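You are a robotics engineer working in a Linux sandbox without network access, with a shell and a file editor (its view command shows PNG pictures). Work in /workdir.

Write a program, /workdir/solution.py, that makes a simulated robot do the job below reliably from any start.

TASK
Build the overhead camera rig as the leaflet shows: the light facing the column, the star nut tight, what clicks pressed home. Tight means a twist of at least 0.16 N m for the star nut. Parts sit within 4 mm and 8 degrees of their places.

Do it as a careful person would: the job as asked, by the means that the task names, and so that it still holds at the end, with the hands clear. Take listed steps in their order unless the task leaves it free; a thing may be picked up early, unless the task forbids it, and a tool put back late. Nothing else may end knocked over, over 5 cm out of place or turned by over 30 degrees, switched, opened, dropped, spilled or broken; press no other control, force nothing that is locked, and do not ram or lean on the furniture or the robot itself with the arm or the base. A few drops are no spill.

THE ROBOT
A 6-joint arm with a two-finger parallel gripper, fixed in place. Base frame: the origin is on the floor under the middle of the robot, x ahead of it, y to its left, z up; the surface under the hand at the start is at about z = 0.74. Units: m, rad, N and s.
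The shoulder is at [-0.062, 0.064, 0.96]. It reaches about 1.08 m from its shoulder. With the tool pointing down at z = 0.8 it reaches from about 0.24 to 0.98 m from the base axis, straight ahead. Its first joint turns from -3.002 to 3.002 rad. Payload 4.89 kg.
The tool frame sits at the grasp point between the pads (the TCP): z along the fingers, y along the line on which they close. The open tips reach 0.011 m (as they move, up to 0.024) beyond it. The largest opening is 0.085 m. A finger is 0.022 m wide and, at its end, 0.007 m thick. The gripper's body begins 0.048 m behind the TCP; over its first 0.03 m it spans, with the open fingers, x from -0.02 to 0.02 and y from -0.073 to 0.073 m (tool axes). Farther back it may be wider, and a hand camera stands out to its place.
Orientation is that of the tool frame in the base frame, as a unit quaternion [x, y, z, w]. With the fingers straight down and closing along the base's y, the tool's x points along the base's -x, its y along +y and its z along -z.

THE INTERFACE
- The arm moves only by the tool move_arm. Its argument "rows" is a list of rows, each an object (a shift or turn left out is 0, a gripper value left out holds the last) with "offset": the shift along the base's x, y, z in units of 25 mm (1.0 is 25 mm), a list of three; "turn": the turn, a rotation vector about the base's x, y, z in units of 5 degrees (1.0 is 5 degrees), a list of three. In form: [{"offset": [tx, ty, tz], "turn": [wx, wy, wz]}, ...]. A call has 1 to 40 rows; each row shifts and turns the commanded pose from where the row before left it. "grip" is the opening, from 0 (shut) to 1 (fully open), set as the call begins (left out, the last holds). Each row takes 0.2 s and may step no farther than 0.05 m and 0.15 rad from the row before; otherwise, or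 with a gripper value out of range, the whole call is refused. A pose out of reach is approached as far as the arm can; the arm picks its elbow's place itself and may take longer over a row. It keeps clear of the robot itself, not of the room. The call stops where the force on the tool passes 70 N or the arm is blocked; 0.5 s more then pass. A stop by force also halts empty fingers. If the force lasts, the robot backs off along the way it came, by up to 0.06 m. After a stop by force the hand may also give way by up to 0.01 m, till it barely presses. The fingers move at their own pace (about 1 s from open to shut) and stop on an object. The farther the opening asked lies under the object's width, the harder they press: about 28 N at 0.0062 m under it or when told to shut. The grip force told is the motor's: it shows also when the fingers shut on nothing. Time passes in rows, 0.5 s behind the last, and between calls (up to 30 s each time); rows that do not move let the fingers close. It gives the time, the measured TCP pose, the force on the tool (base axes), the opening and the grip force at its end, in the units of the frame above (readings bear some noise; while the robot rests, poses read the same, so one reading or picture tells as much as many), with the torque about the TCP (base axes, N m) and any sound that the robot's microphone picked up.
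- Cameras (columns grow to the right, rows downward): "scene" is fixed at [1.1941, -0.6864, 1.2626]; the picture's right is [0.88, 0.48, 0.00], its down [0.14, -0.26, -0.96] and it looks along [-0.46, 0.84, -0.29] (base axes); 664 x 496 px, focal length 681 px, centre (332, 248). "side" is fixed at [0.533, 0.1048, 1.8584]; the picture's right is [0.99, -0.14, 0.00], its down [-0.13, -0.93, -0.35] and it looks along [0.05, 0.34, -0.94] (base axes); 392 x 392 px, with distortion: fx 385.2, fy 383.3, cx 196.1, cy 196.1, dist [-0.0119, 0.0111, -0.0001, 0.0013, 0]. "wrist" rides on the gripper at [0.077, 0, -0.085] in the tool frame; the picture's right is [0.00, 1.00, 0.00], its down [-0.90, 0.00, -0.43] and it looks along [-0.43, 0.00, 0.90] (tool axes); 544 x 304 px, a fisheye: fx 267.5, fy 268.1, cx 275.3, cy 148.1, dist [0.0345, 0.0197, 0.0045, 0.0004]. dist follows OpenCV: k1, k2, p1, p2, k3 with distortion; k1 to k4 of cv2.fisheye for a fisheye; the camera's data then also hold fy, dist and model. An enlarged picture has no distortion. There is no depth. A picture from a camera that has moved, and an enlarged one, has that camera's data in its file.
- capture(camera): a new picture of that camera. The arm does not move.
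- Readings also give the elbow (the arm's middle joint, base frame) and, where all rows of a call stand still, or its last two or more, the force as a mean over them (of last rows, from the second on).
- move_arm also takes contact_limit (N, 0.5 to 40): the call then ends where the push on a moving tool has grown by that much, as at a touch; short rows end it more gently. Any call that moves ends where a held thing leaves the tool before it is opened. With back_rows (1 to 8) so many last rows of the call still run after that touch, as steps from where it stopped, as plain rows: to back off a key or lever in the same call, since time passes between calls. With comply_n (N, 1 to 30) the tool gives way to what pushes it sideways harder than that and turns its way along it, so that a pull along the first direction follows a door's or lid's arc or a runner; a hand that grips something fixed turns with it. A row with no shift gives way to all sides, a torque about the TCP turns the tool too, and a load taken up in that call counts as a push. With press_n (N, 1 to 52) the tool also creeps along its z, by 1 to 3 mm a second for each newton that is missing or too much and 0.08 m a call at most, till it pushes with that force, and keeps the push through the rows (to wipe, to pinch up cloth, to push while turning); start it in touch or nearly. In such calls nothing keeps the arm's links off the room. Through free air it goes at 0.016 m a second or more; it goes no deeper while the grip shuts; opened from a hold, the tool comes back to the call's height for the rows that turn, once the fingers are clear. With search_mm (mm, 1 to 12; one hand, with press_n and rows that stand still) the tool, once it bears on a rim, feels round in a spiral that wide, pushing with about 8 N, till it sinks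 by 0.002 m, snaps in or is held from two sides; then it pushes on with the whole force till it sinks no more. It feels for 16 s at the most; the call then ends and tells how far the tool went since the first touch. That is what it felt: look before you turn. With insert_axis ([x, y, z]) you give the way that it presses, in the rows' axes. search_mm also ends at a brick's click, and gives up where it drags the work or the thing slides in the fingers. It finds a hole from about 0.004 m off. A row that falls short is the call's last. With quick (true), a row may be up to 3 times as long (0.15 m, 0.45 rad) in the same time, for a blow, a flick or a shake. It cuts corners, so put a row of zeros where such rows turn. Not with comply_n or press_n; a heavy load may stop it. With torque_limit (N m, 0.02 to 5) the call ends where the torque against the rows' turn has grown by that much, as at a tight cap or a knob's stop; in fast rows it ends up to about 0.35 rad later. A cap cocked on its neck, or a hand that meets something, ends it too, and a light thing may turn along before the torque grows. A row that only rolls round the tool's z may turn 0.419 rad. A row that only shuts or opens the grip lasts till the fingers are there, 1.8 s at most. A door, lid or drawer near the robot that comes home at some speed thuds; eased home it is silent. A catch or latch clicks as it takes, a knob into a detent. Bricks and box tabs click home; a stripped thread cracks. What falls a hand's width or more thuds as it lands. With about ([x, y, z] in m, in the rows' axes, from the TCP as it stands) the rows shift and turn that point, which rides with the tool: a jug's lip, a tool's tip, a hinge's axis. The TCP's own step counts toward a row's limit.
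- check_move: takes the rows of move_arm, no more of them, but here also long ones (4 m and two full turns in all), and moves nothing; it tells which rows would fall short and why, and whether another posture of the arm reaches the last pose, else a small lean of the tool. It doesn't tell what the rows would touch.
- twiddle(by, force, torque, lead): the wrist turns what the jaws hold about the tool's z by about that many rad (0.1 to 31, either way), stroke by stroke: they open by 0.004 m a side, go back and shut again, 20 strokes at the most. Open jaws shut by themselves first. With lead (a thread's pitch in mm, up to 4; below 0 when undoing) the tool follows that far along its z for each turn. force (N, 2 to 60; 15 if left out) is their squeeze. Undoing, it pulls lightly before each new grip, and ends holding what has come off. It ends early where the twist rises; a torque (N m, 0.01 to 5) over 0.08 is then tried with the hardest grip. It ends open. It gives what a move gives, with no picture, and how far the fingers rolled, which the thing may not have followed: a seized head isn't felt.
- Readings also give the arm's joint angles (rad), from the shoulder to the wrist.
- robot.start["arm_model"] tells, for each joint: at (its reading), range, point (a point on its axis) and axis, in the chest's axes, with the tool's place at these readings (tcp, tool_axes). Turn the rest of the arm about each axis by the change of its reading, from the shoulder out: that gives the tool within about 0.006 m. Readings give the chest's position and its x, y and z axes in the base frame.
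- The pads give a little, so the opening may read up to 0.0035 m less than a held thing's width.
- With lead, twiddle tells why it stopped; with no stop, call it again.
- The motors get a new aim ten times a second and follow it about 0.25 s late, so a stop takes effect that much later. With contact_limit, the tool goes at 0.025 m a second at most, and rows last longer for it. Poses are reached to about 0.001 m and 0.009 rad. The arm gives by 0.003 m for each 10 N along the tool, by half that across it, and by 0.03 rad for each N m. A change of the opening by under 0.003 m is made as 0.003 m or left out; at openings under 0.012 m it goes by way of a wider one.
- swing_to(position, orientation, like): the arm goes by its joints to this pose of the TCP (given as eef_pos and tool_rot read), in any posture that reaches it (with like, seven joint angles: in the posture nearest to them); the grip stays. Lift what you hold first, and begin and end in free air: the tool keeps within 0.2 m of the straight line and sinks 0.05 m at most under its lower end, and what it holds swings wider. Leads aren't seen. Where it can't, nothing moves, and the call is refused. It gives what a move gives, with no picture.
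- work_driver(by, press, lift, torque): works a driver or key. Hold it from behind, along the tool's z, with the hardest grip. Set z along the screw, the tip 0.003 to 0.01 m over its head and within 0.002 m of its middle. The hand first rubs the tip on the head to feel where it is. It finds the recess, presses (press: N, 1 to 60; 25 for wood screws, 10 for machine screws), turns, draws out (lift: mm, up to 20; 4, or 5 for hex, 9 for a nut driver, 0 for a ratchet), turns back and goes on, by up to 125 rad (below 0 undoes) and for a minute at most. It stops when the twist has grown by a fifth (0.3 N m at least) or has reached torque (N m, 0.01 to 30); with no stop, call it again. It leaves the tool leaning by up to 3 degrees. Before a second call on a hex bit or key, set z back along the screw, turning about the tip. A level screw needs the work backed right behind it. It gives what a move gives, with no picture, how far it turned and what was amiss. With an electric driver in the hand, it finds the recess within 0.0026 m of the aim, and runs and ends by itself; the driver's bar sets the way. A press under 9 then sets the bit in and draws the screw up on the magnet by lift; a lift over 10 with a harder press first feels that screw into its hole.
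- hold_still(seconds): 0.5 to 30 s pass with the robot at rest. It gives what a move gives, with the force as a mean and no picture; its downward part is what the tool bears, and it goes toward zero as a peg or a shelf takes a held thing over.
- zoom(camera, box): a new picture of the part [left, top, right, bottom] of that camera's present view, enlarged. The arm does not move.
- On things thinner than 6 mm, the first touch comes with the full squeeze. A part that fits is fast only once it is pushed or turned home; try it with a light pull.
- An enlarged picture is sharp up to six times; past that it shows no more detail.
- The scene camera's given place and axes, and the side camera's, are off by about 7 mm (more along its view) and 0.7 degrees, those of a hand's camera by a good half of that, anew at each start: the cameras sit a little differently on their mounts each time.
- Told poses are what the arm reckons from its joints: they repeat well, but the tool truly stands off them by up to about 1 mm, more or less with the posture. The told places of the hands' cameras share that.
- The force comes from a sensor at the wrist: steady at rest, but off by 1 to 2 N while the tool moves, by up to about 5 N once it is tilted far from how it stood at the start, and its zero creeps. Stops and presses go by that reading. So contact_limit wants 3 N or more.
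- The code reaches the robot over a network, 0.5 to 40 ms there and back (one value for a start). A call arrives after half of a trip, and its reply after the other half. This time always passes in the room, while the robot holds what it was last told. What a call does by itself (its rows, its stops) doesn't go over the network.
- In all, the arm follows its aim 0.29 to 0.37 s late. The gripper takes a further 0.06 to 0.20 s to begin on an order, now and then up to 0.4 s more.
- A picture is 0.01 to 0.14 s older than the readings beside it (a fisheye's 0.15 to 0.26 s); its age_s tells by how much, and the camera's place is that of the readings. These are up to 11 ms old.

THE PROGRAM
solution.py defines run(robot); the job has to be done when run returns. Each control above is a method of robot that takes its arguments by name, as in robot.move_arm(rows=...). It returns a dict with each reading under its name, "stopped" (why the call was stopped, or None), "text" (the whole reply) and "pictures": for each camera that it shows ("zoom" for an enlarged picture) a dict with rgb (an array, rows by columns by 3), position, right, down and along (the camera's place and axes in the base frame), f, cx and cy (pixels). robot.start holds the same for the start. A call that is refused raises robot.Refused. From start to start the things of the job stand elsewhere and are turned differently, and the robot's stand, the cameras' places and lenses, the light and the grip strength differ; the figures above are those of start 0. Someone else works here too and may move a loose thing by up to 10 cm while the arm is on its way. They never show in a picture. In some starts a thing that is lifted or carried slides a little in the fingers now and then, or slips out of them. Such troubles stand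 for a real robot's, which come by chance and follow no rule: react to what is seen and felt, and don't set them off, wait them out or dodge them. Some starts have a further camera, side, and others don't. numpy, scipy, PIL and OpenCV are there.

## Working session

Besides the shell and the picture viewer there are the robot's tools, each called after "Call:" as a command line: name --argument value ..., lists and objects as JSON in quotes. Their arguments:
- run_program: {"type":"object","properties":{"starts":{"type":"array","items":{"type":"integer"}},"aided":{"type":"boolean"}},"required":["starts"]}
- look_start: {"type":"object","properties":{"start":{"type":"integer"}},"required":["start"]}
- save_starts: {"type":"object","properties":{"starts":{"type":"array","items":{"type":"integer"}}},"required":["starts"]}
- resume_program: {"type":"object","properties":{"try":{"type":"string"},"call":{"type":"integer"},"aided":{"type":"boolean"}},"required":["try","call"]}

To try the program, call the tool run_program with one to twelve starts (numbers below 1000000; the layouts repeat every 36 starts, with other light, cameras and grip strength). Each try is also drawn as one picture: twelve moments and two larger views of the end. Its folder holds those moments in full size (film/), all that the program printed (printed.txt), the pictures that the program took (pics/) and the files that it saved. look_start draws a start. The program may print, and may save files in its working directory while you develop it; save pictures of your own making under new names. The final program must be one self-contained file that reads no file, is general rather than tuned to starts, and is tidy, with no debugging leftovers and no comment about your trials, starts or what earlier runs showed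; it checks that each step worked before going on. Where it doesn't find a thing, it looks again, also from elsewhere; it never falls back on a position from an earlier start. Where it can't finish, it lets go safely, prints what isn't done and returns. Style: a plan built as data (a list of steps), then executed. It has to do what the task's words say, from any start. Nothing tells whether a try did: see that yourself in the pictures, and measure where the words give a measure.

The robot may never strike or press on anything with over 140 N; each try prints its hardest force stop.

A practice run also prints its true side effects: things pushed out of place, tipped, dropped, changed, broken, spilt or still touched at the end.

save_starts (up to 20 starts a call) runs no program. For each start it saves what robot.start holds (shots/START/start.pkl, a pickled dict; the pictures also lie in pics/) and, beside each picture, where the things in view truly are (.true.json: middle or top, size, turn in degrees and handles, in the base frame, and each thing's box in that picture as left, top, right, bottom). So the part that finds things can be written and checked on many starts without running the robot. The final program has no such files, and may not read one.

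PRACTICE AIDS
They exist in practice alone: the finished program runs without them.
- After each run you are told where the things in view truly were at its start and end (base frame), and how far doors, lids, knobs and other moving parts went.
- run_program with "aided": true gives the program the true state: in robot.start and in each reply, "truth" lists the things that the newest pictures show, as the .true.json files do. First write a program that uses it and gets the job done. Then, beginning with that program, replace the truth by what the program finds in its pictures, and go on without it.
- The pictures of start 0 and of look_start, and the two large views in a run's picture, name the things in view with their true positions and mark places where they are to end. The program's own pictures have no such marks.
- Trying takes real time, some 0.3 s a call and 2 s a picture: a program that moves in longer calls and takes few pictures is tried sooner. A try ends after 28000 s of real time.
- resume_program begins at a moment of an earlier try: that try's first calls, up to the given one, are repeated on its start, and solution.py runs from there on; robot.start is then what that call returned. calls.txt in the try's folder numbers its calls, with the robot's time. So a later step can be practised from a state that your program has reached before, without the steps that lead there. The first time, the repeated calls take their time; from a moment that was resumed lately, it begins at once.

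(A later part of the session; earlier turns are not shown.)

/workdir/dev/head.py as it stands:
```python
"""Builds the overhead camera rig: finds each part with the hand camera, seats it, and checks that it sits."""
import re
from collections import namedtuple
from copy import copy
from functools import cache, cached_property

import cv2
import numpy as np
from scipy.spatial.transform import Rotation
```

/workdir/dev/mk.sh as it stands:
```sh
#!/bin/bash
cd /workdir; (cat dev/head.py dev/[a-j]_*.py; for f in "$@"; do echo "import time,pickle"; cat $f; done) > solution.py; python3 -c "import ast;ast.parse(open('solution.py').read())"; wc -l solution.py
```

```bash
cd /workdir && cat dev/j_job.py dev/log.py dev/lg.sh dev/sh.py dev/lib.py
```

```text
# ---------------------------------------------------------------- doing the work

class Builder:
    """Carries out the plan."""

    def __init__(self, robot):
        self.hand = hand = Hand(robot)
        pictures = robot.start['pictures']
        self.bench = Bench(find_table([pictures['scene'], pictures['wrist']], hand.arm.base).pose, hand.arm.base)
        self.scout, self.setbacks, self.planned_for = Scout(hand, self.bench), 0, None

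    def go(self, tool, q):
        """Travels to a tool pose near the given posture."""
        goal = self.hand.arm.joints(tool, np.sign(q[4]))
        if self.hand.arm.slack(goal) < -0.03 or not self.hand.travel(goal, self.bench.obstacles(), self.bench.table):
            raise Setback('there is no free way')

    def opening_for(self, part, tool, width, back):
        """The widest useful opening with which the fingers pass freely to or from a hold."""
        way, world = shifted(np.tile(tool, (4, 1, 1)), -np.outer(np.linspace(0, back, 4), tool[:3, 2])), self.bench.obstacles(part)
        openings = np.minimum(width + 2 * (SIDE_GAP + np.arange(5) * MM), FULL_OPENING)
        gaps = [min(finger_gap(way, opening, world).min(), (opening - width) / 2 - 3 * MM) for opening in openings]
        return openings[np.argmax(gaps + 0.05 * openings)]

    def take(self, part, transfer, views):
        """Shuts the fingers on a part, after a last look at it."""
        hand, bench = self.hand, self.bench
        tool = bench.poses[part] @ transfer.hold
        opening = self.opening_for(part, tool, transfer.width, transfer.back)
        hand.grip(opening)
        self.go(shifted(tool, -transfer.back * tool[:3, 2]), transfer.q)
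        hand.rest()
        near = part.hull[np.linalg.norm(part.hull - transfer.hold[:3, 3], axis=1) < 0.1]
        view, hiders = hand.snap(carry(bench.poses[part], near)), bench.hiders(part)
        fit = refine(part, bench.poses[part], views + [view], hiders, FINE, leeway(3, 0.3 if part is STAND else 5))
        last = refine(part, fit.pose, [view], hiders, FINE[-1:])
        if last.quality < 0.55 * fit.quality and last.shown > 25:
            raise Setback(f'the {part.name} has moved')
        bench.poses[part], tool = fit.pose, fit.pose @ transfer.hold
        hand.slide(shifted(tool, -(transfer.back - 0.008) * tool[:3, 2]), 0.05)
        hand.slide(tool, 0.02, contact_limit=6)
        if not hand.stopped:
            hand.grip(transfer.width - part.squash if part.squash else 0)
        if hand.stopped or hand.squeeze < 2 or abs(hand.width + part.squash - transfer.width) > 4.5 * MM:
            hand.grip(opening)
            hand.withdraw(transfer.back)
            raise Setback(f'the fingers did not get hold of the {part.name}')
        hand.load = Load(part, inv(hand.tool) @ bench.poses.pop(part), hand.width)

    def lift(self, height):
        self.hand.feel_to(shifted(self.hand.tool, height * Z), limit=15)
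        self.scout.check_load()

    def release(self):
        """Lets go of the load where it is and draws back."""
        hand, (part, grip, width) = self.hand, self.hand.load
        back = run_up(part, inv(grip), width)
        self.bench.poses[part], hand.load = hand.tool @ grip, None
        hand.grip(self.opening_for(part, hand.tool, width + part.squash, back))
        hand.withdraw(back)

    def placement(self, T, rise):
        """Of the equal ways to bring the load to pose T, the best one's cost, turn and posture."""
        part, grip, width = self.hand.load
        tools = T @ part.symmetries @ inv(grip)
        costs, q = access(self.hand, tools, width, run_up(part, inv(grip), width), rise, self.bench.obstacles(), least=-1.5 * MM)
        return costs.min(), part.symmetries[costs.argmin()], q[costs.argmin()]

    def hover(self, place, rise, points=()):
        """Brings the load over a pose, which `place` tells, measuring it on the way; returns its turn and the last view."""
        hand = self.hand
        for _ in range(3):
            cost, symmetry, q = self.placement(place(), rise)
            if cost == np.inf:
                break
            self.go(place() @ pose(None, rise * Z) @ symmetry @ inv(hand.load.grip), q)
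            before, view = hand.load.grip, self.scout.check_load(points)
            distance, angle = hand.load.part.differ(before, hand.load.grip)
            if distance < 4 * MM and angle < 0.08:
                return symmetry, view
        raise Setback(f'the {hand.load.part.name} cannot be put there as it is held')

    def set_down(self, T):
        hand, spot = self.hand, T
        up = inv(T)[:3, :3] @ Z
        cost, symmetry, q = self.placement(T, LIFT)
        if cost == np.inf:
            raise Setback(f'the {hand.load.part.name} cannot be set down as it is held')
        self.go(shifted(T, LIFT * Z) @ symmetry @ inv(hand.load.grip), q)
        self.scout.check_load()
        hand.settle_at(shifted(T, 8 * MM * Z) @ symmetry @ inv(hand.load.grip))
        hand.slide(shifted(hand.tool, -14 * MM * Z), 0.005, contact_limit=3)
        hand.require_load()
        self.release()

    def height(self, step):
        """How far the load is above its seat."""
        return (inv(self.bench.seat(step)) @ self.hand.tool @ self.hand.load.grip)[2, 3]

    def insert(self, step):
        """Brings the load to its seat and feels it in."""
        hand, bench, depth = self.hand, self.bench, step.depth * MM
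        mouth = carry(bench.seat(step), grid([-0.02, 0.02], [-0.02, 0.02], [depth - 0.02, depth]))
        symmetry, view = self.hover(lambda: bench.seat(step), depth + HOVER, mouth)
        hiders = bench.hiders(step.onto) + step.part.solids.at(hand.tool @ hand.load.grip)
        fit = refine(step.onto, bench.poses[step.onto], [view], hiders, FINE, leeway(0.7, 0.2))
        if fit.quality > 0.4:
            bench.poses[step.onto] = fit.pose
        seat = bench.seat(step)

        def tool_at(height):
            return seat @ pose(None, height * Z) @ symmetry @ inv(hand.load.grip)

        hand.settle_at(tool_at(depth + 3 * MM))
        hand.slide(tool_at(max(depth - 7 * MM, -2 * MM)), 0.005, contact_limit=4)
        hand.require_load()
        if hand.stopped and self.height(step) > max(depth - 5 * MM, 2.5 * MM):
            hand.call('move_arm', rows=[{}] * 3, press_n=9, search_mm=4, insert_axis=(-seat[:3, 2]).tolist())
            hand.require_load()
            if self.height(step) > depth - 1.5 * MM:
                hand.slide(shifted(hand.tool, HOVER * Z), 0.03)
                raise Setback(f'the {step.part.name} did not find its way in')

    def press(self, step):
        """Pushes the load home, harder and harder until it clicks."""
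        hand, down = self.hand, -self.bench.seat(step)[:3, 2]
        if self.height(step) > 2 * MM:
            hand.slide(shifted(hand.tool, (self.height(step) + MM) * down), 0.01, contact_limit=4)
        for force in np.arange(6, step.force + 1, 4) if not step.twist else ():
            if 'snap' in hand.sounds:
                break
            hand.call('move_arm', rows=[{}] * 4, press_n=float(force), insert_axis=down.tolist())
        hand.require_load()

    def free_roll(self, opening):
        """The range of the last joint within which the hand can turn where it is."""
        hand = self.hand
        q = np.tile(hand.q, (121, 1))
        q[:, 5] = np.linspace(hand.arm.low[5] + 0.1, hand.arm.high[5] - 0.1, len(q))
        world = self.bench.obstacles(BOOM, SILVER_COLUMN)
        blocked = q[np.minimum(arm_gap(hand.arm, q, world), finger_gap(hand.arm.tool(q), opening, world)) < 2 * MM, 5]
        return max([q[0, 5], *blocked[blocked < hand.q[5]] + 0.05]), min([q[-1, 5], *blocked[blocked > hand.q[5]] - 0.05])

    def screw(self, step):
        """Runs the held nut down, stroke by stroke, and tightens it."""
        hand, sixth = self.hand, np.pi / 3
        opening = hand.load.width + 9 * MM
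        low, high = self.free_roll(opening)
        total = 0
        for stroke in range(60):
            if high - hand.q[5] > 0.1:
                before = hand.q[5]
                hand.roll(high - hand.q[5], 0.3 if total < 30 else 0.13, PITCH, torque_limit=0.08)
                total += hand.q[5] - before
                _say('total', total, hand.q[5], low, high)
                if hand.stopped:
                    for _ in range(14):
                        hand.roll(0.05, 0.05)
                        _say('tq', hand.q[5], hand.torque)
                        if abs(hand.torque[2]) > 0.42: break
                    return
            hand.grip(opening)
            hand.roll(-np.floor((hand.q[5] - low) / sixth) * sixth, 0.4)
            hand.grip(0)

    def set_aside(self, part, keep_out=Solids()):
        views = self.scout.locate(part)
        transfer = plan_transfer(self.hand, self.bench, part, None, keep_out, self.setbacks / 2)
        if transfer.cost == np.inf:
            raise Setback(f'the {part.name} cannot be moved out of the way')
        self.take(part, transfer, views)
        self.lift(LIFT)
        self.set_down(transfer.stopover)

    def make_room(self):
        """Draws the stand clear of the wall, if the rig cannot be built where it is."""
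        hand, bench = self.hand, self.bench
        for _ in range(5):
            if self.planned_for is not None and STAND.differ(self.planned_for, bench.poses[STAND])[0] < 5 * MM:
                return
            shift = plan_shift(hand, bench)
            if shift is None:
                self.planned_for = bench.poses[STAND]
                return
            goal, swept, blockers = shift
            for part in blockers:
                self.set_aside(part, swept)
            holds, now = holds_of(STAND), bench.poses[STAND]
            here = reach(hand, STAND, now, 0, bench.obstacles(STAND))
            k = (here.costs + reach(hand, STAND, goal, 0, bench.obstacles(*bench.rig)).costs).argmin()
            self.take(STAND, Transfer(0, here.poses[k], holds.widths[k], holds.backs[k], here.q[k], None), [])
            hand.follow(between(now, goal, np.linspace(0, 1, 26)[1:]) @ inv(hand.load.grip), contact_limit=35)
            self.release()
            bench.poses[STAND], moved = now, bench.poses[STAND]
            bench.move_rig(moved)
            self.scout.measure_stand()

    def clear_for(self, part):
        """Sets aside a neighbour that keeps the fingers from a part."""
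        hand, bench = self.hand, self.bench
        T, loose = bench.poses[part], [other for other in bench.poses if other in LOOSE and other not in [part, *bench.rig]]
        for other in sorted(loose, key=lambda other: np.linalg.norm(other.middle(bench.poses[other]) - part.middle(T)))[:3]:
            if reach(hand, part, T, LIFT, bench.obstacles(part, other)).costs.min() < np.inf:
                return self.set_aside(other, part.solids.at(T).grown(0.06))
        raise Setback(f'there is no way to take the {part.name}')

    def advance(self, step):
        """Takes the step's part one move nearer to its seat; adds it to the rig once it is seen to sit."""
        hand, bench, scout, part = self.hand, self.bench, self.scout, step.part
        if not scout.measure_seat(step):
            bench.rig.remove(step.onto) if step.onto is not STAND else None
            raise Setback(f'the {step.onto.name} is not in its place')
        self.make_room()
        views = scout.locate(part)
        across, height, tilt, turn = scout.misfit(step, bench.poses[part])
        over_seat = across < 0.02 and height < step.depth * MM + HOVER and tilt < 1
        started = over_seat and across < 3 * MM and height < step.depth * MM - MM and max(tilt, turn) < 0.14
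        transfer = plan_transfer(hand, bench, part, seat_costs(hand, bench, step), whim=self.setbacks / 2)
        if transfer.cost == np.inf:
            return self.clear_for(part)
        self.take(part, transfer, views)
        hand.sounds = []
        if not started:
            self.lift(max(LIFT, over_seat * (step.depth * MM + HOVER - height)))
            if transfer.stopover is not None:
                return self.set_down(transfer.stopover)
            self.insert(step)
        self.press(step)
        if step.twist:
            self.screw(step)
        self.release()
        if not scout.sits(step, scout.inspect(part)):
            raise Setback(f'the {part.name} does not sit')
        bench.rig.append(part)
        self.setbacks = 0

    def recover(self):
        """Frees the hand after a setback."""
        hand, bench = self.hand, self.bench
        if not hand.load:
            return
        hand.rest()
        part = hand.load.part
        if not hand.holds_load():
            hand.load = None
            return
        poses, _ = stopovers(hand, bench, part, hand.tool[:3, 3])
        self.set_down(min(poses, key=lambda T: self.placement(T, LIFT)[0]))


def run(robot):
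    builder = Builder(robot)
    builder.scout.explore()
    for _ in range(40):
        todo = [step for step in PLAN if step.part not in builder.bench.rig]
        if not todo:
            return
        try:
            builder.advance(todo[0])
        except Setback as setback:
            print(setback)
            builder.setbacks += 1
            if builder.setbacks > 2:
                break
            builder.recover()
    print('not done:', ', '.join(step.part.name for step in todo))

_LOG=[];_PICS=[];_FITS=[];_T=[0];_TRUTH={}
def _say(*a): _LOG.append(f'{_T[0]:6.1f} '+' '.join(str(x) for x in a))
np.set_printoptions(precision=2,suppress=True,linewidth=200)
class _Rb:
    def __init__(s,r): s.r=r;s.Refused=r.Refused;s.start=r.start;s.n=0
    def __getattr__(s,k):
        def f(**a):
            try: r=getattr(s.r,k)(**a)
            except s.r.Refused as e: _say('   REFUSED',k,str(e)[:200]);raise
            s.n+=1;_T[0]=r.get('time_s',_T[0])
            for t in r.get('truth') or []: _TRUTH[t['name']]=t
            extra=[l for l in r.get('text','').split('\n') if l.split(':')[0] not in('time_s','eef_pos','tool_rot','wrist_force','mean force','ft_torque','width','gripper_force','joint angles','elbow','chest position','chest axes','stopped') and not l.startswith(('joints allow','hardest press')) and not l.startswith('stopped in')]
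            if k not in('zoom','capture') and (extra or r['stopped'] or k not in('swing_to','hold_still')):
                _say(f'   #{s.n}',k,{x:(np.round(v,3).tolist() if x!='rows' else len(v)) for x,v in a.items() if x not in('like','orientation','position','insert_axis')},np.array(r['eef_pos'])*1000,'F',np.array(r['wrist_force']),'M',r['ft_torque'],'w',r['width'],r['gripper_force'],(r['stopped'] or '').split('; the comm')[0],' | '.join(extra)[:300])
            return r
        return f
_view_init=View.__init__
def _vi(self,picture,eye,opening):
    _view_init(self,picture,eye,opening);self.id=len(_PICS)
    _PICS.append(dict(pic={**picture,'rgb':cv2.imencode('.png',picture['rgb'])[1]},opening=opening,t=_T[0],truth=dict(_TRUTH)))
View.__init__=_vi
_refine=refine;_quiet=[0]
def refine(part,guess,views,hiders=Solids(),*a,**k):
    f=_refine(part,guess,views,hiders,*a,**k)
    if not _quiet[0]:
        d=f.pose@inv(guess)
        _say('  fit',len(_FITS),part.name,[v.id for v in views],f'q={f.quality:.2f} n={f.shown:.0f} moved',(part.middle(f.pose)-part.middle(guess))/MM,np.degrees(rotvec(d[:3,:3])),'at',part.middle(f.pose)/MM,f'tilt {np.degrees(angle_between(f.pose[:3,2],Z)):.1f}')
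        _FITS.append(dict(part=part.name,guess=guess,pose=f.pose,views=[v.id for v in views],q=f.quality,hiders=(hiders.poses,hiders.halves,hiders.rounds),error=views[0].eye.error))
    return f
def _hush(fn):
    def g(*a,**k):
        _quiet[0]+=1
        try: return fn(*a,**k)
        finally: _quiet[0]-=1
    return g
search=_hush(search);sift=_hush(sift);calibrate=_hush(calibrate)
def _trace(cls,name):
    fn=getattr(cls,name)
    def g(self,*a,**k):
        x=a[0] if a else None;x=getattr(x,'part',x)
        _say('>',name,getattr(x,'name',''),f'#{_R[0].n}')
        try: r=fn(self,*a,**k)
        except Setback as e: _say('! Setback in',name,e);raise
        if name in('sits','measure_seat'): _say('  ',name,r,*([np.array(self.misfit(a[0],self.bench.poses[a[0].part]))*(1e3,1e3,57.3,57.3)] if name=='sits' else []))
        elif name=='identify': _say('   poses',{p.name[:4]:(p.middle(T)/MM).round().astype(int).tolist() for p,T in self.poses.items()})
        elif name in('insert','press'): _say('   height',round(self.height(a[0])/MM,1),self.hand.sounds)
        return r
    setattr(cls,name,g)
for _n in 'take set_down insert press screw set_aside clear_for advance recover'.split(): _trace(Builder,_n)
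for _n in 'explore look_around locate measure_stand measure_seat sits'.split(): _trace(Scout,_n)
_pt=plan_transfer
def plan_transfer(hand,bench,part,*a,**k):
    r=_pt(hand,bench,part,*a,**k)
    _say('   transfer',part.name,round(r.cost,2),'w',r.width,'z',r.hold[:3,2],'at',r.hold[:3,3]/MM,'q',r.q,'stop',None if r.stopover is None else ((inv(bench.table)@r.stopover)[:3,3]/MM,r.stopover[2,:3]));return r
_ps=plan_shift
def plan_shift(hand,bench):
    r=_ps(hand,bench)
    if r: d=inv(bench.table)@r[0];e=inv(bench.table)@bench.poses[STAND];_say('   shift',e[:2,3]/MM,np.degrees(np.arctan2(e[1,0],e[0,0])).round(),'->',d[:2,3]/MM,np.degrees(np.arctan2(d[1,0],d[0,0])).round(),[p.name for p in r[2]])
    return r
_lv=light_vote
def light_vote(*a): r=_lv(*a);_say('   light vote',round(r,2));return r
_cl=Scout.check_load
def _check(self,*a):
    g=self.hand.load.grip;_quiet[0]+=1
    try: v=_cl(self,*a)
    finally: _quiet[0]-=1
    h=self.hand;refine(h.load.part,h.tool@h.load.grip,[v],self.bench.hiders(),FINE[-1:],leeway(.01,.01))
    _say('   load moved',(h.load.part.middle(h.load.grip)-h.load.part.middle(g))/MM,np.degrees(rotvec(h.load.grip[:3,:3]@g[:3,:3].T)));return v
Scout.check_load=_check
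_trace(Bench,'identify')
_run=run;_R=[];_B=[]
_binit=Builder.__init__
def _bi(self,robot): _B.append(self);_binit(self,robot)
Builder.__init__=_bi
def run(robot):
    import traceback
    _R.append(_Rb(robot))
    try: _run(_R[0])
    except Exception: print(traceback.format_exc()[-900:])
    finally:
        b=_B[0];open('log.txt','w').write('\n'.join(_LOG)+'\n')
        pickle.dump(dict(pics=_PICS,fits=_FITS,mount=b.hand.eye.mount,error=b.hand.eye.error,cast=b.hand.eye.cast,table=b.bench.table,poses={p.name:T for p,T in b.bench.poses.items()},start={k:v for k,v in robot.start.items() if k!='pictures'}),open('log.pkl','wb'))
        print('cpu',round(time.process_time()))
#!/bin/bash
# lg.sh run_dir from_regex to_regex
sed -n "/$2/,/${3:-NOTHING}/p" $1/log.txt | sed 's/|* *hardest press.*//' | grep -v "> \(placement\|check_load\|measure_rig\|choose\|locate\|do \)" | grep -v "'grip': 1.0" | grep -v "\(swing_to\|hold_still\|move_arm {'rows': [0-9]*}\).* w [0-9.]* [0-9.]* *$" | sed 's/move_arm //; s/  */ /g; s/\[ /[/g; s/ \]/]/g' | cut -c1-${W:-260}
# usage: sh.py run_dir out cols scale item...   item = pID (picture) or fID (fit, all its views) or fID:k
from lib import *
d=sys.argv[1];D=pickle.load(open(d+'/log.pkl','rb'))
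class E: pass
eye=E();eye.mount,eye.error,eye.cast=D['mount'],D['error'],D['cast']
PART={p.name:p for p in LOOSE+BOARDS+[STAND,TABLE]}
def view(i):
    P=D['pics'][i];return View({**P['pic'],'rgb':cv2.imdecode(P['pic']['rgb'],1)},eye,P['opening'])
if __name__=='__main__':
    ims=[]
    for it in sys.argv[4:]:
        if it[0]=='p': ids,items=[int(it[1:])],[]
        else:
            f=D['fits'][int(it[1:].split(':')[0])];ids=f['views'] if ':' not in it else [f['views'][int(it.split(':')[1])]];items=[(PART[f['part']],f['pose'])]
        for i in ids:
            im=overlay(view(i),items).copy();cv2.putText(im,f'{it} p{i} t={D["pics"][i]["t"]:.0f}',(5,22),0,0.7,(255,0,255),2);ims.append(Image.fromarray(im))
    mont(ims,'/tmp/m.png',int(sys.argv[2]),float(sys.argv[3]))
import os,sys,time,pickle,glob,json
os.environ['OMP_NUM_THREADS']=os.environ['OPENBLAS_NUM_THREADS']='1'
sys.path[:0]=['/workdir','/workdir/dev']
for _f in ['/workdir/dev/head.py']+sorted(glob.glob('/workdir/dev/[a-j]_*.py')): exec(compile(open(_f).read(),_f,'exec'))
np.set_printoptions(precision=2,suppress=True,linewidth=200)
from mont import mont
from PIL import Image
def truth(s):
    d={}
    for f in glob.glob(f'/workdir/shots/{s}/pics/*.true.json')+glob.glob(f'/workdir/shots/{s%36}/pics/*.true.json')+glob.glob(f'/workdir/shots/{s%36+36}/pics/*.true.json'):
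        for t in json.load(open(f))['things']: d[t['name']]=t
    return d
def overlay(view,items,gamma=0.8):
    im=(255*(view.rgb/255.)**gamma).astype('u1');im[view.clear==0]//=2
    for i,(part,T) in enumerate(items):
        k,sil=part.seen_edges((inv(T)@view.camera)[:3,3])
        for p,s in zip(view.project(carry(inv(view.camera)@T,part.points[k])),sil):
            if 0<=p[0]<543 and 0<=p[1]<543: im[int(round(p[1])),int(round(p[0]))]=(0,255,0) if s else (0,255,255)
    return im
NAMES={'slate stand':STAND,'column board':COLUMN_BOARD,'camera board':CAMERA_BOARD,'black column':BLACK_COLUMN,'silver column':SILVER_COLUMN,'red boom':BOOM,'star nut':NUT,'counterweight':WEIGHT,'small camera':CAMERA,'battery pack':BATTERY,'microphone':MICROPHONE,'foam windscreen':WINDSCREEN,'video light':LIGHT}
TRUE_NAME={v:k for k,v in NAMES.items()}
def load_survey(d):
    D=pickle.load(open(d+'/log.pkl','rb'));st=D['start']
    eye=Eye(D['wrist'],pose(Rotation.from_quat(st['tool_rot']).as_matrix(),st['eef_pos']))
    V=[View(l['pic'],eye,l['width']) for l in D['log']];eye.cast=colour_cast([v.rgb for v in V[:D['n']]])
    T={t['name']:t for l in D['log'] for t in l['truth']}
    return eye,V[:D['n']],V[D['n']:],D['table'],T
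def true_pose(part,t):
    R=spin(Z,np.radians(t['yaw']));return pose(R,np.array(t['centre'])-R@part.centre)
```

View /workdir/start0/pics/000_scene.png

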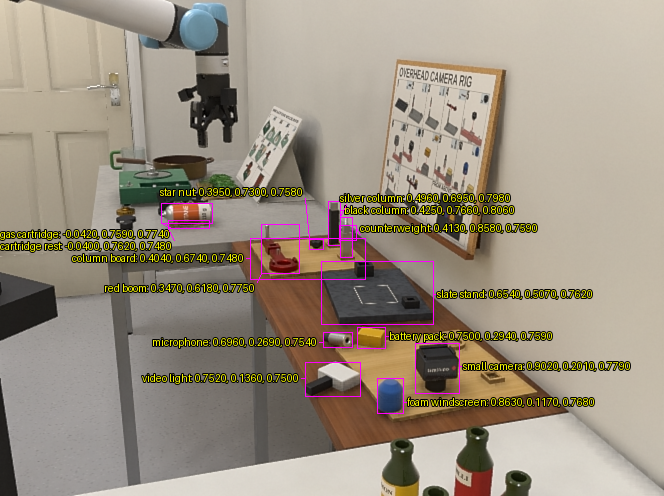

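```bash
cd /workdir && dev/mk.sh dev/log.py && cat dev/e_vision.py
```

```text
1906 solution.py
# ---------------------------------------------------------------- pictures

def camera_pose(picture):
    axes = np.array([picture['right'], picture['down'], picture['along']]).T
    return pose(Rotation.from_matrix(axes).as_matrix(), picture['position'])


def pixels(picture, points):
    """Where points in a camera's own axes show in its picture, pinhole or fisheye."""
    flat = points[..., :2] / np.maximum(points[..., 2:], 1e-3)
    if picture.get('model') == 'fisheye':
        angle = np.arctan(np.linalg.norm(flat, axis=-1, keepdims=True))
        flat = unit(flat) * angle * np.polyval(np.r_[picture['dist'][::-1], 1], angle ** 2)
    return flat * picture['f'] + (picture['cx'], picture['cy'])


def colour_cast(pictures):
    """The colour that grey things have in these pictures, with a mean of one."""
    rgb = np.concatenate([picture[::6, ::6].reshape(-1, 3) for picture in pictures]) + 1.0
    rgb = rgb[(rgb.max(axis=1) < 250) & (rgb.max(axis=1) > 70)]
    rgb /= rgb.mean(axis=1, keepdims=True)
    return np.median(rgb[np.ptp(rgb, axis=1) < 0.36], axis=0)


def colour_maps(rgb, cast):
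    """For each of COLOURS, how well each pixel agrees with it (0 to 255)."""
    smooth = cv2.GaussianBlur(rgb.astype(np.float32), (0, 0), 1.0)
    burnt = ramp(smooth.min(axis=-1), 215, 245)
    r, g, b = np.moveaxis(smooth / cast.astype(np.float32) + 12, -1, 0)
    top = np.maximum(np.maximum(r, g), b)
    warm, redness, level = np.log(r / b), np.log(r / g), top / max(np.percentile(top[::4, ::4], 85), 150)
    grey = np.maximum(ramp(warm, 0.36, 0.2) * ramp(warm, -0.42, -0.28), burnt)
    pine = ramp(warm, 0.25, 0.4) * ramp(redness, 0.36, 0.26) * ramp(warm - redness, 0.75, 0.6)
    maps = {BLACK: ramp(np.abs(warm), 0.55, 0.35) * ramp(level, 0.62, 0.42),
            SLATE: ramp(warm, 0.06, -0.04) * ramp(warm, -0.5, -0.35) * ramp(level, 0.2, 0.32),
            METAL: np.maximum(grey * ramp(level, 0.3, 0.5), 0.5 * ramp(warm, 0.1, 0.25) * ramp(warm, 1.0, 0.8)),
            WHITE: grey * ramp(level, 0.55, 0.8),
            RED: ramp(redness, 0.6, 0.8),
            BLUE: ramp(warm, -0.35, -0.55),
            YELLOW: ramp(warm - redness, 0.55, 0.75) * ramp(redness, 0.5, 0.38),
            PINE: pine,
            TEAK: ramp(warm, 0.3, 0.45) * ramp(redness, 0.24, 0.34) * ramp(redness, 0.8, 0.6)}
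    return (255 * np.stack([0 * top] + [maps[colour] for colour in COLOURS])).astype(np.uint8)


class Eye:
    """What is known of the hand camera: its told place on the tool, that place's error, its colour cast."""

    def __init__(self, picture, tool):
        self.lens, self.mount = picture, inv(tool) @ camera_pose(picture)
        self.error, self.cast = np.zeros(6), colour_cast([picture['rgb']])


class View:
    """An enlarged picture of the hand camera, and the maps that are read from it."""
    HEADINGS = 8

    def __init__(self, picture, eye, opening):
        self.picture, self.eye, self.rgb, self.told = picture, eye, picture['rgb'], camera_pose(picture)
        self.f, self.centre = picture['f'], np.array([picture['cx'], picture['cy']]) - 0.5
        self.size = np.array(self.rgb.shape[1::-1])
        self.clear = np.ones(self.rgb.shape[:2], np.uint8)
        balls = finger_balls(opening)
        centres = carry(inv(nudged(eye.mount, eye.error)), balls[:, :3])
        for spot, radius in zip(self.project(centres), (balls[:, 3] + 3 * MM) * self.f / centres[:, 2]):
            cv2.circle(self.clear, (int(spot[0]), int(spot[1])), int(radius), 0, -1)
        self.clear[:4] = self.clear[-4:] = self.clear[:, :4] = self.clear[:, -4:] = 0

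    @property
    def camera(self):
        return nudged(self.told, self.eye.error)

    @cached_property
    def shade(self):
        return cv2.GaussianBlur(1.5 * np.log(self.rgb.astype(np.float32) + 60), (0, 0), 1.0)

    @cached_property
    def colours(self):
        return colour_maps(self.rgb, self.eye.cast)

    @cached_property
    def edge_distances(self):
        """For each heading of an edge, every pixel's distance to the nearest such edge."""
        dx, dy = ((cv2.Sobel(self.shade, cv2.CV_32F, *order) * 1000 / 8).astype(np.int16) for order in ((1, 0), (0, 1)))
        strength = np.hypot(dx, dy)
        channel = strength.argmax(axis=-1)[..., None]
        dx, dy = (np.take_along_axis(d, channel, -1)[..., 0] for d in (dx, dy))
        floor = max(16, 3 * np.median(strength.max(axis=-1)))
        edges = cv2.Canny(dx, dy, floor, 1.8 * floor, L2gradient=True) > 0
        heading = np.arctan2(-dx.astype(np.float32), dy) / np.pi * self.HEADINGS
        maps = []
        for k in range(self.HEADINGS):
            near = np.abs((heading - k + self.HEADINGS / 2) % self.HEADINGS - self.HEADINGS / 2) < 1
            maps.append(np.minimum(cv2.distanceTransform(np.uint8(~(edges & near)), cv2.DIST_L2, 3), 255))
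        return np.array(maps, np.uint8)

    def project(self, points):
        """Pixels of points given in the camera's axes."""
        return points[..., :2] / np.maximum(points[..., 2:], 0.01) * self.f + self.centre.astype(points.dtype)

    def cells(self, spots):
        """Rows and columns of pixels; what lies outside the picture falls on its border."""
        return (np.clip(spots[..., 1] + 0.5, 0, self.size[1] - 1).astype(np.intp),
                np.clip(spots[..., 0] + 0.5, 0, self.size[0] - 1).astype(np.intp))

    def cells_of(self, points):
        return self.cells(self.project(carry(inv(self.camera), points)))

    def nearest_edges(self, points, tangents, bright, blur):
        """Looks across each model edge (camera axes) for the picture's edge: its pixel, its normal, how good it is."""
        spots = self.project(points)
        along = unit(self.project(points + tangents * 1e-4) - spots)
        across = along[:, ::-1] * (1, -1)
        sigma = np.maximum(blur * self.f / points[:, 2:], 0.8)
        steps = np.arange(-int(2.5 * sigma.mean()) - 3, int(2.5 * sigma.mean()) + 4)
        grid = spots[:, None] + steps[:, None] * across[:, None]
        profile = sum(cv2.remap(self.shade, (grid + k * along[:, None]).astype(np.float32), None, cv2.INTER_LINEAR,
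                                borderMode=cv2.BORDER_REPLICATE) for k in (-2, 0, 2)) / 3
        slope = (profile[:, 2:] - profile[:, :-2]) / 2
        sign = np.sign(((self.project(points + bright * 1e-4) - spots) * across).sum(axis=1, keepdims=True))
        slope = np.where(sign != 0, np.maximum(sign * slope.sum(axis=-1), 0), np.linalg.norm(slope, axis=-1))
        before, peak, after = slope[:, :-2], slope[:, 1:-1], slope[:, 2:]
        offset = steps[2:-2] + np.clip((before - after) / (2 * (before - 2 * peak + after) - 1e-9), -1, 1)
        strength = ((peak > before) & (peak >= after)) * peak ** 2 / (peak ** 2 + (0.03 * max(1, blur / MM)) ** 2)
        worth = strength * np.exp(-0.5 * (offset / sigma) ** 2)
        best = np.arange(len(spots)), worth.argmax(axis=1)
        return spots + offset[best][:, None] * across, across, worth[best]


def likeness(part, poses, views, blur):
    """How well each of many poses explains the views' edges, within `blur`, and their colours (0 to 1)."""
    edge_sum, colour_sum, edge_count, colour_count = np.zeros((4, len(poses)))
    n = part.SKETCH_EDGES
    for view in views:
        relative = (inv(view.camera) @ poses).astype(np.float32)
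        middles = part.middle(relative)
        margin = part.radius * view.f / np.maximum(middles[:, 2:], 0.05) / 2
        framed = np.flatnonzero((np.abs(view.project(middles) - view.size / 2) < view.size / 2 + margin).all(axis=1))
        for chunk in np.array_split(framed, 1 + len(framed) // 2000) if len(framed) else ():
            points, colours = part.sketches(inv(relative[chunk])[:, :3, 3])
            spots = view.project(carry(relative[chunk], points))
            along = spots[:, n:2 * n] - spots[:, :n]
            heading = np.rint(np.arctan2(along[..., 1], along[..., 0]) * (view.HEADINGS / np.pi)).astype(np.intp) % view.HEADINGS
            cells = view.cells(spots[:, :n])
            off = view.edge_distances[(heading, *cells)] * (middles[chunk, 2:] / view.f / blur).astype(np.float32)
            clear = view.clear[cells]
            edge_sum[chunk] += (np.exp(-0.5 * off * off) * clear).sum(axis=1)
            edge_count[chunk] += clear.sum(axis=1)
            cells = view.cells(spots[:, 2 * n:])
            clear = view.clear[cells]
            colour_sum[chunk] += (view.colours[(colours, *cells)] * clear).sum(axis=1) / 255
            colour_count[chunk] += clear.sum(axis=1)
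    return edge_sum / (edge_count + 0.4 * n) * colour_sum / (colour_count + 2)


def matches(part, T, view, shift, blur, hiders):
    """The part's edge points that show in a view, with the picture's edges near them."""
    camera = nudged(view.camera, np.r_[shift, 0, 0, 0])
    relative = inv(camera) @ T
    seen, outline = part.seen_edges(inv(relative)[:3, 3])
    keep = np.flatnonzero(view.clear[view.cells(view.project(carry(relative, part.points[seen])))])
    keep = keep[::1 + len(keep) // 350]
    keep = keep[~hiders.hide(carry(T, part.points[seen[keep]] + part.lift[seen[keep]]), camera[:3, 3])]
    if len(keep) < 12:
        return None
    seen, rot = seen[keep], relative[:3, :3]
    points, tangents = carry(relative, part.points[seen]), part.tangents[seen] @ rot.T
    spots, across, worth = view.nearest_edges(points, tangents, part.bright[seen] @ rot.T, blur)
    planes = unit(np.c_[across, -(across * (spots - view.centre)).sum(axis=1) / view.f])
    weight = np.where(outline[keep], 1, 0.5) * np.linalg.norm(np.cross(tangents, unit(points)), axis=1)
    by_part = np.c_[planes @ rot, np.cross(part.points[seen], planes @ rot)]
    return (planes * points).sum(axis=1), by_part, -np.c_[planes, np.cross(points, planes)], worth, weight


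def colour_match(part, T, views, hiders):
    agree = total = 0
    for view in views:
        seen, facing = part.seen_skin((inv(T) @ view.camera)[:3, 3])
        points = carry(T, part.skin[seen] + part.normals[seen] * 0.2 * MM)
        cells = view.cells_of(points)
        weight = facing * view.clear[cells] * ~hiders.hide(points, view.camera[:3, 3])
        agree, total = agree + weight @ view.colours[(part.colours[seen], *cells)] / 255, total + weight.sum()
    return agree / (total + 1)


Fit = namedtuple('Fit', 'pose quality shown', defaults=[0])  # shown: how many edge points were in view
COARSE, FINE = np.array([3, 3, 2, 2, 1.5, 1, 1, 0.7, 0.5, 0.5]) * MM, np.array([1.5, 1, 0.7, 0.5, 0.4, 0.3, 0.3]) * MM


def leeway(shift, degrees, axes=np.eye(3)):
    """Weights that tie a pose to its guess: how far it may shift (mm) along and turn about the given axes."""
    turn = np.kron(np.eye(2), axes)
    return turn @ np.diag(np.r_[np.ones(3) * shift * MM, np.radians(np.ones(3) * degrees)] ** -2) @ turn.T


FLAT = leeway((30, 30, 0.3), (0.1, 0.1, 5))


def refine(part, guess, views, hiders=Solids(), blurs=COARSE, tie=leeway(10, 15), calibrate=False):
    """Fits the part's edges to the views. Each view but the last may be slightly shifted, as the arm's readings are."""
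    T, shifts, eye = guess, np.zeros((len(views), 3)), views[0].eye
    hiders = hiders.between(part.middle(guess), part.radius + 0.02, [view.camera[:3, 3] for view in views])
    for blur in blurs:
        H, g = np.zeros((12 + shifts.size,) * 2), np.zeros(12 + shifts.size)
        drift = inv(guess) @ T
        H[:6, :6], g[:6] = tie, tie @ np.r_[drift[:3, 3], rotvec(drift[:3, :3])]
        H[6:12, 6:12] = leeway(5, 0.6) if calibrate else leeway(1e-3, 1e-4)
        g[6:12] = calibrate * H[6:12, 6:12] @ eye.error
        stiffness = np.repeat(np.r_[np.full(len(views) - 1, 0.4), 0.4 if calibrate else 0.02] * MM, 3) ** -2
        H[12:, 12:], g[12:] = np.diag(stiffness), stiffness * shifts.ravel()
        found = total = 0
        for k, view in enumerate(views):
            match = matches(part, T, view, shifts[k], blur, hiders)
            if match is None:
                continue
            off, by_part, by_camera, worth, weight = match
            J = np.c_[by_part, by_camera, by_camera[:, :3]]
            W = J.T * worth * weight * min(1, 60 / len(off)) / (0.6 * blur) ** 2
            columns = np.r_[:12, 12 + 3 * k:15 + 3 * k]
            H[np.ix_(columns, columns)] += W @ J
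            g[columns] += W @ off
            found, total = found + worth @ weight, total + weight.sum()
        step = -np.linalg.solve(H, g)
        T, shifts = nudged(T, step[:6]), shifts + step[12:].reshape(-1, 3)
        if calibrate:
            eye.error = eye.error + step[6:12]
    return Fit(T, found / (total + 10) * np.sqrt(colour_match(part, T, views, hiders)), total)


def levelled(T):
    """The pose stood flat on the table."""
    return pose(frame(Z, T[:3, 0]), (*T[:2, 3], TABLE_HEIGHT))


def calibrate(guess, views, rng):
    """Finds the hand camera's error together with the stand's pose."""
    eye, best, error = views[0].eye, Fit(guess, 0), np.zeros(6)
    for scatter in (0, 1, 1, 1, 1, 0.6, 0.6, 0.3, 0.3):
        eye.error = error + rng.normal(size=6) * scatter * (3, 3, 6, 3, 3, 3) * MM
        fit = refine(STAND, levelled(best.pose), views, blurs=np.r_[6 * MM, 5 * MM, 4 * MM, COARSE], tie=FLAT, calibrate=True)
        if fit.quality > best.quality:
            best, error = fit, eye.error
    eye.error = error
    return refine(STAND, levelled(best.pose), views, blurs=FINE, tie=FLAT, calibrate=True)


def distinct(part, poses, scores, count, apart_by):
    """Indices of the best poses, no two of them alike."""
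    order = np.argsort(-scores)[:4000]
    middles, rot = part.middle(poses[order]), poses[order, :3, :3]
    alive, chosen = scores[order] > 0.4 * scores.max(), []
    while alive.any() and len(chosen) < count:
        k = alive.argmax()
        chosen.append(order[k])
        alike = np.einsum('nij,sij->ns', rot, rot[k] @ part.symmetries[:, :3, :3]).max(axis=1) > 1 + 2 * np.cos(0.5)
        alive &= ~(alike & (np.linalg.norm(middles - middles[k], axis=1) < apart_by))
    return np.array(chosen, int)


def search(part, views, feet, rng, hiders=Solids(), rests=None, count=8):
    """The part's best fits to the views among poses that rest at these points (n, 3)."""
    views = [view for view in views if view.clear[view.cells_of(feet)].any()]
    turns, starts = max(18, int(part.radius / 4 / MM)), []
    for rest in rests or part.rests:
        about = max(1, int(np.ceil(turns / part.turns))) if abs(rest[2, 2]) > 0.99 else turns
        rot = spin(Z, np.arange(about) * 2 * np.pi / about / (part.turns if about < turns else 1)) @ rest
        at_origin = part.laid(rot, np.zeros((about, 3)))
        middles = feet + part.middle(at_origin[0])
        spots = feet[promising(part, views, middles) & (hiders.distance(middles) > 0)]
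        starts.append(shifted(np.tile(at_origin, (len(spots), 1, 1)), np.repeat(spots, about, axis=0)))
    return sift(part, np.concatenate(starts), views, rng, hiders, count)


def scattered(part, T, rng, shift, degrees, axes=np.eye(3), count=6000):
    """Random poses around T, shifted (mm) along and turned about the given axes through the part's middle."""
    size = rng.random((count, 1))
    turn = Rotation.from_rotvec(rng.normal(size=(count, 3)) * size * np.radians(degrees) @ axes.T).as_matrix()
    rot = turn @ T[:3, :3]
    return pose(rot, part.middle(T) + rng.normal(size=(count, 3)) * size * shift * MM @ axes.T - rot @ part.centre)


def sift(part, poses, views, rng, hiders, count):
    """The best fits that grow from many rough poses."""
    if len(poses):
        poses = poses[distinct(part, poses, likeness(part, poses, views, 4 * MM), 6 * count, 0.012)]
    if not len(poses):
        return []
    for size, blur in ((4, 3), (4, 2.5), (3, 2), (2, 1.5), (1.5, 1.2), (1, 1)):
        steps = rng.normal(size=(len(poses), 50, 6)) * size * MM * np.r_[1, 1, 1, [1 / part.radius] * 3] * rng.random((len(poses), 50, 1))
        steps[:, 0] = 0
        turn = Rotation.from_rotvec(1.5 * steps[..., 3:].reshape(-1, 3)).as_matrix().reshape(len(poses), -1, 3, 3)
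        rot = turn @ poses[:, None, :3, :3]
        trials = pose(rot, part.middle(poses)[:, None] + steps[..., :3] - rot @ part.centre)
        scores = likeness(part, trials.reshape(-1, 4, 4), views, blur * MM).reshape(len(poses), -1)
        poses = trials[np.arange(len(poses)), scores.argmax(axis=1)]
    best = distinct(part, poses, scores.max(axis=1), count, 0.008)
    return sorted((refine(part, T, views, hiders, COARSE[3:]) for T in poses[best]), key=lambda fit: -fit.quality)


def promising(part, views, middles):
    """Which points have some of the part's colours, and an edge, near them in the views that show them."""
    good, shown = np.zeros((2, len(middles)))
    for view in views:
        cells = view.cells_of(middles)
        scale = view.f / np.linalg.norm(middles - view.camera[:3, 3], axis=1)
        coloured = np.uint8(view.colours[np.unique(part.colours)].max(axis=0) > 160)
        near_colour = cv2.distanceTransform(1 - cv2.erode(coloured, np.ones((3, 3))), cv2.DIST_L2, 3)[cells] < 10 * MM * scale
        near_edge = view.edge_distances[(slice(None), *cells)].min(axis=0) < 0.7 * part.radius * scale
        good, shown = good + near_colour * near_edge * view.clear[cells], shown + view.clear[cells]
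    return good > 0.5 * shown


def light_vote(T, views, hiders):
    """Positive if the views show the light's yellow dots on its -x face, negative if on the other; 0 if they don't tell."""
    vote = 0
    for view in views:
        eye = view.camera[:3, 3]
        facing = unit(eye - LIGHT.middle(T)) @ T[:3, 0]
        points = carry(T, MM * grid([10.5 * np.sign(facing)], np.linspace(-21, 21, 25), np.linspace(52, 78, 16)))
        cells = view.cells_of(points)
        shown = (view.clear[cells] > 0) & ~hiders.hide(points, eye)
        if abs(facing) > 0.25 and shown.mean() > 0.5:
            red, _, blue = view.rgb[cells][shown].T + 12.0
            dotted = np.ptp(np.percentile(np.log(red / blue), (25, 90))) > 0.2
            vote += -facing if dotted else 0.6 * facing
    return vote


def find_table(pictures, base):
    """The frame of the table in front of the robot (x along the wall, y toward it), from where pictures show wood."""
    cell, half = 0.01, 130
    axis = np.arange(-half, half + 1) * cell
    plane = np.stack(np.broadcast_arrays(axis[None], axis[:, None], TABLE_HEIGHT), axis=-1)
    wood = np.zeros(plane.shape[:2], np.float32)
    for picture in pictures:
        maps = colour_maps(picture['rgb'], colour_cast([picture['rgb']])).astype(np.float32) / 255
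        evidence = np.maximum(maps[TEAK], 0.3 * maps[PINE]) - np.maximum(maps[WHITE], maps[METAL] > 0.6)
        spots = pixels(picture, carry(inv(camera_pose(picture)), plane)).astype(np.float32)
        wood += cv2.remap(evidence, spots, None, cv2.INTER_LINEAR)
    length, depth = np.rint(np.ptp(TABLE.corners, axis=0)[:2] / cell).astype(int)
    best = -np.inf, None
    for degrees in range(360):
        warp = cv2.getRotationMatrix2D((half, half), degrees, 1)
        level = cv2.warpAffine(np.clip(wood, -1, 1), warp, wood.shape)
        score = (2 * cv2.boxFilter(level, -1, (length, depth), normalize=False)
                 - cv2.boxFilter(level, -1, (length + 12, depth + 12), normalize=False))
        rot = spin(Z, np.radians(degrees))
        offset = plane - base @ rot
        score[(np.abs(offset[..., 0]) > 0.5) | (offset[..., 1] < 0.3) | (offset[..., 1] > 1.0)] = -np.inf
        if score.max() > best[0]:
            best = score.max(), pose(rot, rot @ (plane.reshape(-1, 3)[score.argmax()] - TABLE.centre * (1, 1, 0)))
    return Fit(best[1], best[0] / (length * depth))
```

Call:
run_program --starts '[0,2,4]' --aided true

```text
start 0: the program ran to its end; ended at 954 s after 664 calls; force stops 0; side effects: none; picture: runs/017_start0/film.png
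truly, at the start (base frame, m): slate stand middle [0.654, 0.507, 0.762], turned -53.0 degrees; red boom middle [0.347, 0.618, 0.775], turned -45.0 degrees; counterweight middle [0.413, 0.858, 0.759], turned -167.0 degrees; small camera middle [0.902, 0.201, 0.779], turned -141.0 degrees; black column middle [0.425, 0.766, 0.806], turned -45.0 degrees; silver column middle [0.496, 0.695, 0.798], turned -45.0 degrees; star nut middle [0.395, 0.73, 0.758], turned 91.0 degrees; battery pack middle [0.75, 0.294, 0.759], turned 9.0 degrees; microphone middle [0.696, 0.269, 0.754], turned 138.0 degrees; foam windscreen middle [0.863, 0.117, 0.768], turned -106.0 degrees; video light middle [0.752, 0.136, 0.75], turned -108.0 degrees; column board middle [0.404, 0.674, 0.748], turned -45.0 degrees; gas cartridge middle [-0.042, 0.759, 0.774], turned -45.0 degrees; cartridge rest middle [-0.04, 0.762, 0.748], turned -45.0 degrees
truly, at the end (base frame, m): slate stand middle [0.654, 0.507, 0.762], turned -53.0 degrees; red boom middle [0.621, 0.552, 0.944], turned -52.0 degrees; counterweight middle [0.559, 0.631, 0.951], turned 138.0 degrees; small camera middle [0.675, 0.485, 0.933], turned -51.0 degrees; black column middle [0.598, 0.582, 0.816], turned -53.0 degrees; silver column middle [0.599, 0.58, 0.904], turned -53.0 degrees; star nut middle [0.6, 0.579, 0.949], turned 40.0 degrees; battery pack middle [0.676, 0.484, 0.97], turned -51.0 degrees; microphone middle [0.696, 0.269, 0.754], turned 138.0 degrees; foam windscreen middle [0.863, 0.117, 0.768], turned -106.0 degrees; video light middle [0.752, 0.136, 0.75], turned -108.0 degrees; leaflet middle [0.735, 0.573, 1.05], turned -45.0 degrees; camera board middle [0.872, 0.259, 0.748], turned -42.0 degrees
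the boom is not in its place
the camera does not sit
the camera does not sit
the battery does not sit
the battery does not sit
the battery does not sit
not done: battery, microphone, windscreen, light
cpu 74

start 2: the program ran to its end; ended at 557 s after 350 calls; force stops 0; side effects: none; picture: runs/017_start2/film.png
truly, at the start (base frame, m): slate stand middle [0.536, 0.476, 0.762], turned -40.0 degrees; red boom middle [0.197, 0.728, 0.775], turned 151.0 degrees; counterweight middle [0.389, 0.745, 0.762], turned 13.0 degrees; small camera middle [0.631, 0.178, 0.779], turned -34.0 degrees; black column middle [0.339, 0.758, 0.806], turned -45.0 degrees; silver column middle [0.409, 0.687, 0.798], turned -45.0 degrees; star nut middle [0.314, 0.825, 0.758], turned -30.0 degrees; battery pack middle [0.691, 0.255, 0.759], turned -43.0 degrees; microphone middle [0.481, 0.29, 0.751], turned -62.0 degrees; foam windscreen middle [0.824, 0.067, 0.758], turned -97.0 degrees; video light middle [0.861, 0.22, 0.759], turned 44.0 degrees; leaflet middle [0.628, 0.538, 1.05], turned -45.0 degrees; column board middle [0.317, 0.666, 0.748], turned -45.0 degrees; camera board middle [0.717, 0.198, 0.748], turned -46.0 degrees
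truly, at the end (base frame, m): slate stand middle [0.535, 0.476, 0.762], turned -40.0 degrees; red boom middle [0.493, 0.511, 0.944], turned -40.0 degrees; counterweight middle [0.389, 0.745, 0.762], turned 13.0 degrees; small camera middle [0.631, 0.178, 0.779], turned -34.0 degrees; black column middle [0.463, 0.536, 0.816], turned -130.0 degrees; silver column middle [0.466, 0.534, 0.904], turned -41.0 degrees; star nut middle [0.467, 0.533, 0.949], turned -41.0 degrees; battery pack middle [0.691, 0.255, 0.759], turned -43.0 degrees; microphone middle [0.481, 0.29, 0.751], turned -62.0 degrees; foam windscreen middle [0.824, 0.067, 0.758], turned -97.0 degrees; video light middle [0.861, 0.22, 0.759], turned 44.0 degrees; leaflet middle [0.628, 0.538, 1.05], turned -45.0 degrees; column board middle [0.317, 0.666, 0.748], turned -45.0 degrees
the star nut does not sit
the star nut has moved
the star nut has moved
not done: star nut, counterweight, camera, battery, microphone, windscreen, light
cpu 58

start 4: the program ran to its end; ended at 885 s after 640 calls; force stops 0; side effects: none; picture: runs/017_start4/film.png
truly, at the start (base frame, m): slate stand middle [0.635, 0.394, 0.762], turned -48.0 degrees; red boom middle [0.359, 0.518, 0.775], turned -46.0 degrees; counterweight middle [0.364, 0.674, 0.762], turned 142.0 degrees; small camera middle [0.905, 0.255, 0.771], turned 138.0 degrees; black column middle [0.441, 0.664, 0.806], turned -46.0 degrees; silver column middle [0.51, 0.592, 0.798], turned -46.0 degrees; star nut middle [0.427, 0.563, 0.758], turned -177.0 degrees; battery pack middle [0.656, 0.091, 0.756], turned -173.0 degrees; microphone middle [0.493, 0.328, 0.751], turned 71.0 degrees; foam windscreen middle [0.798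, 0.048, 0.768], turned 19.0 degrees; video light middle [0.833, 0.128, 0.758], turned 125.0 degrees; column board middle [0.417, 0.573, 0.748], turned -46.0 degrees; leaflet middle [0.699, 0.467, 1.05], turned -45.0 degrees
truly, at the end (base frame, m): slate stand middle [0.635, 0.393, 0.762], turned -48.0 degrees; red boom middle [0.595, 0.439, 0.945], turned -47.0 degrees; counterweight middle [0.527, 0.513, 0.948], turned 111.0 degrees; small camera middle [0.654, 0.375, 0.937], turned 134.0 degrees; black column middle [0.572, 0.464, 0.816], turned -48.0 degrees; silver column middle [0.572, 0.464, 0.904], turned -48.0 degrees; star nut middle [0.572, 0.464, 0.949], turned -168.0 degrees; battery pack middle [0.654, 0.374, 0.975], turned 133.0 degrees; microphone middle [0.493, 0.328, 0.751], turned 71.0 degrees; foam windscreen middle [0.798, 0.048, 0.768], turned 19.0 degrees; video light middle [0.833, 0.128, 0.758], turned 123.0 degrees; leaflet middle [0.699, 0.467, 1.05], turned -45.0 degrees; camera board middle [0.796, 0.14, 0.748], turned -45.0 degrees; column board middle [0.417, 0.573, 0.748], turned -46.0 degrees
the star nut does not sit
the counterweight does not sit
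the battery does not sit
the battery does not sit
the battery does not sit
not done: battery, microphone, windscreen, light
cpu 74
```

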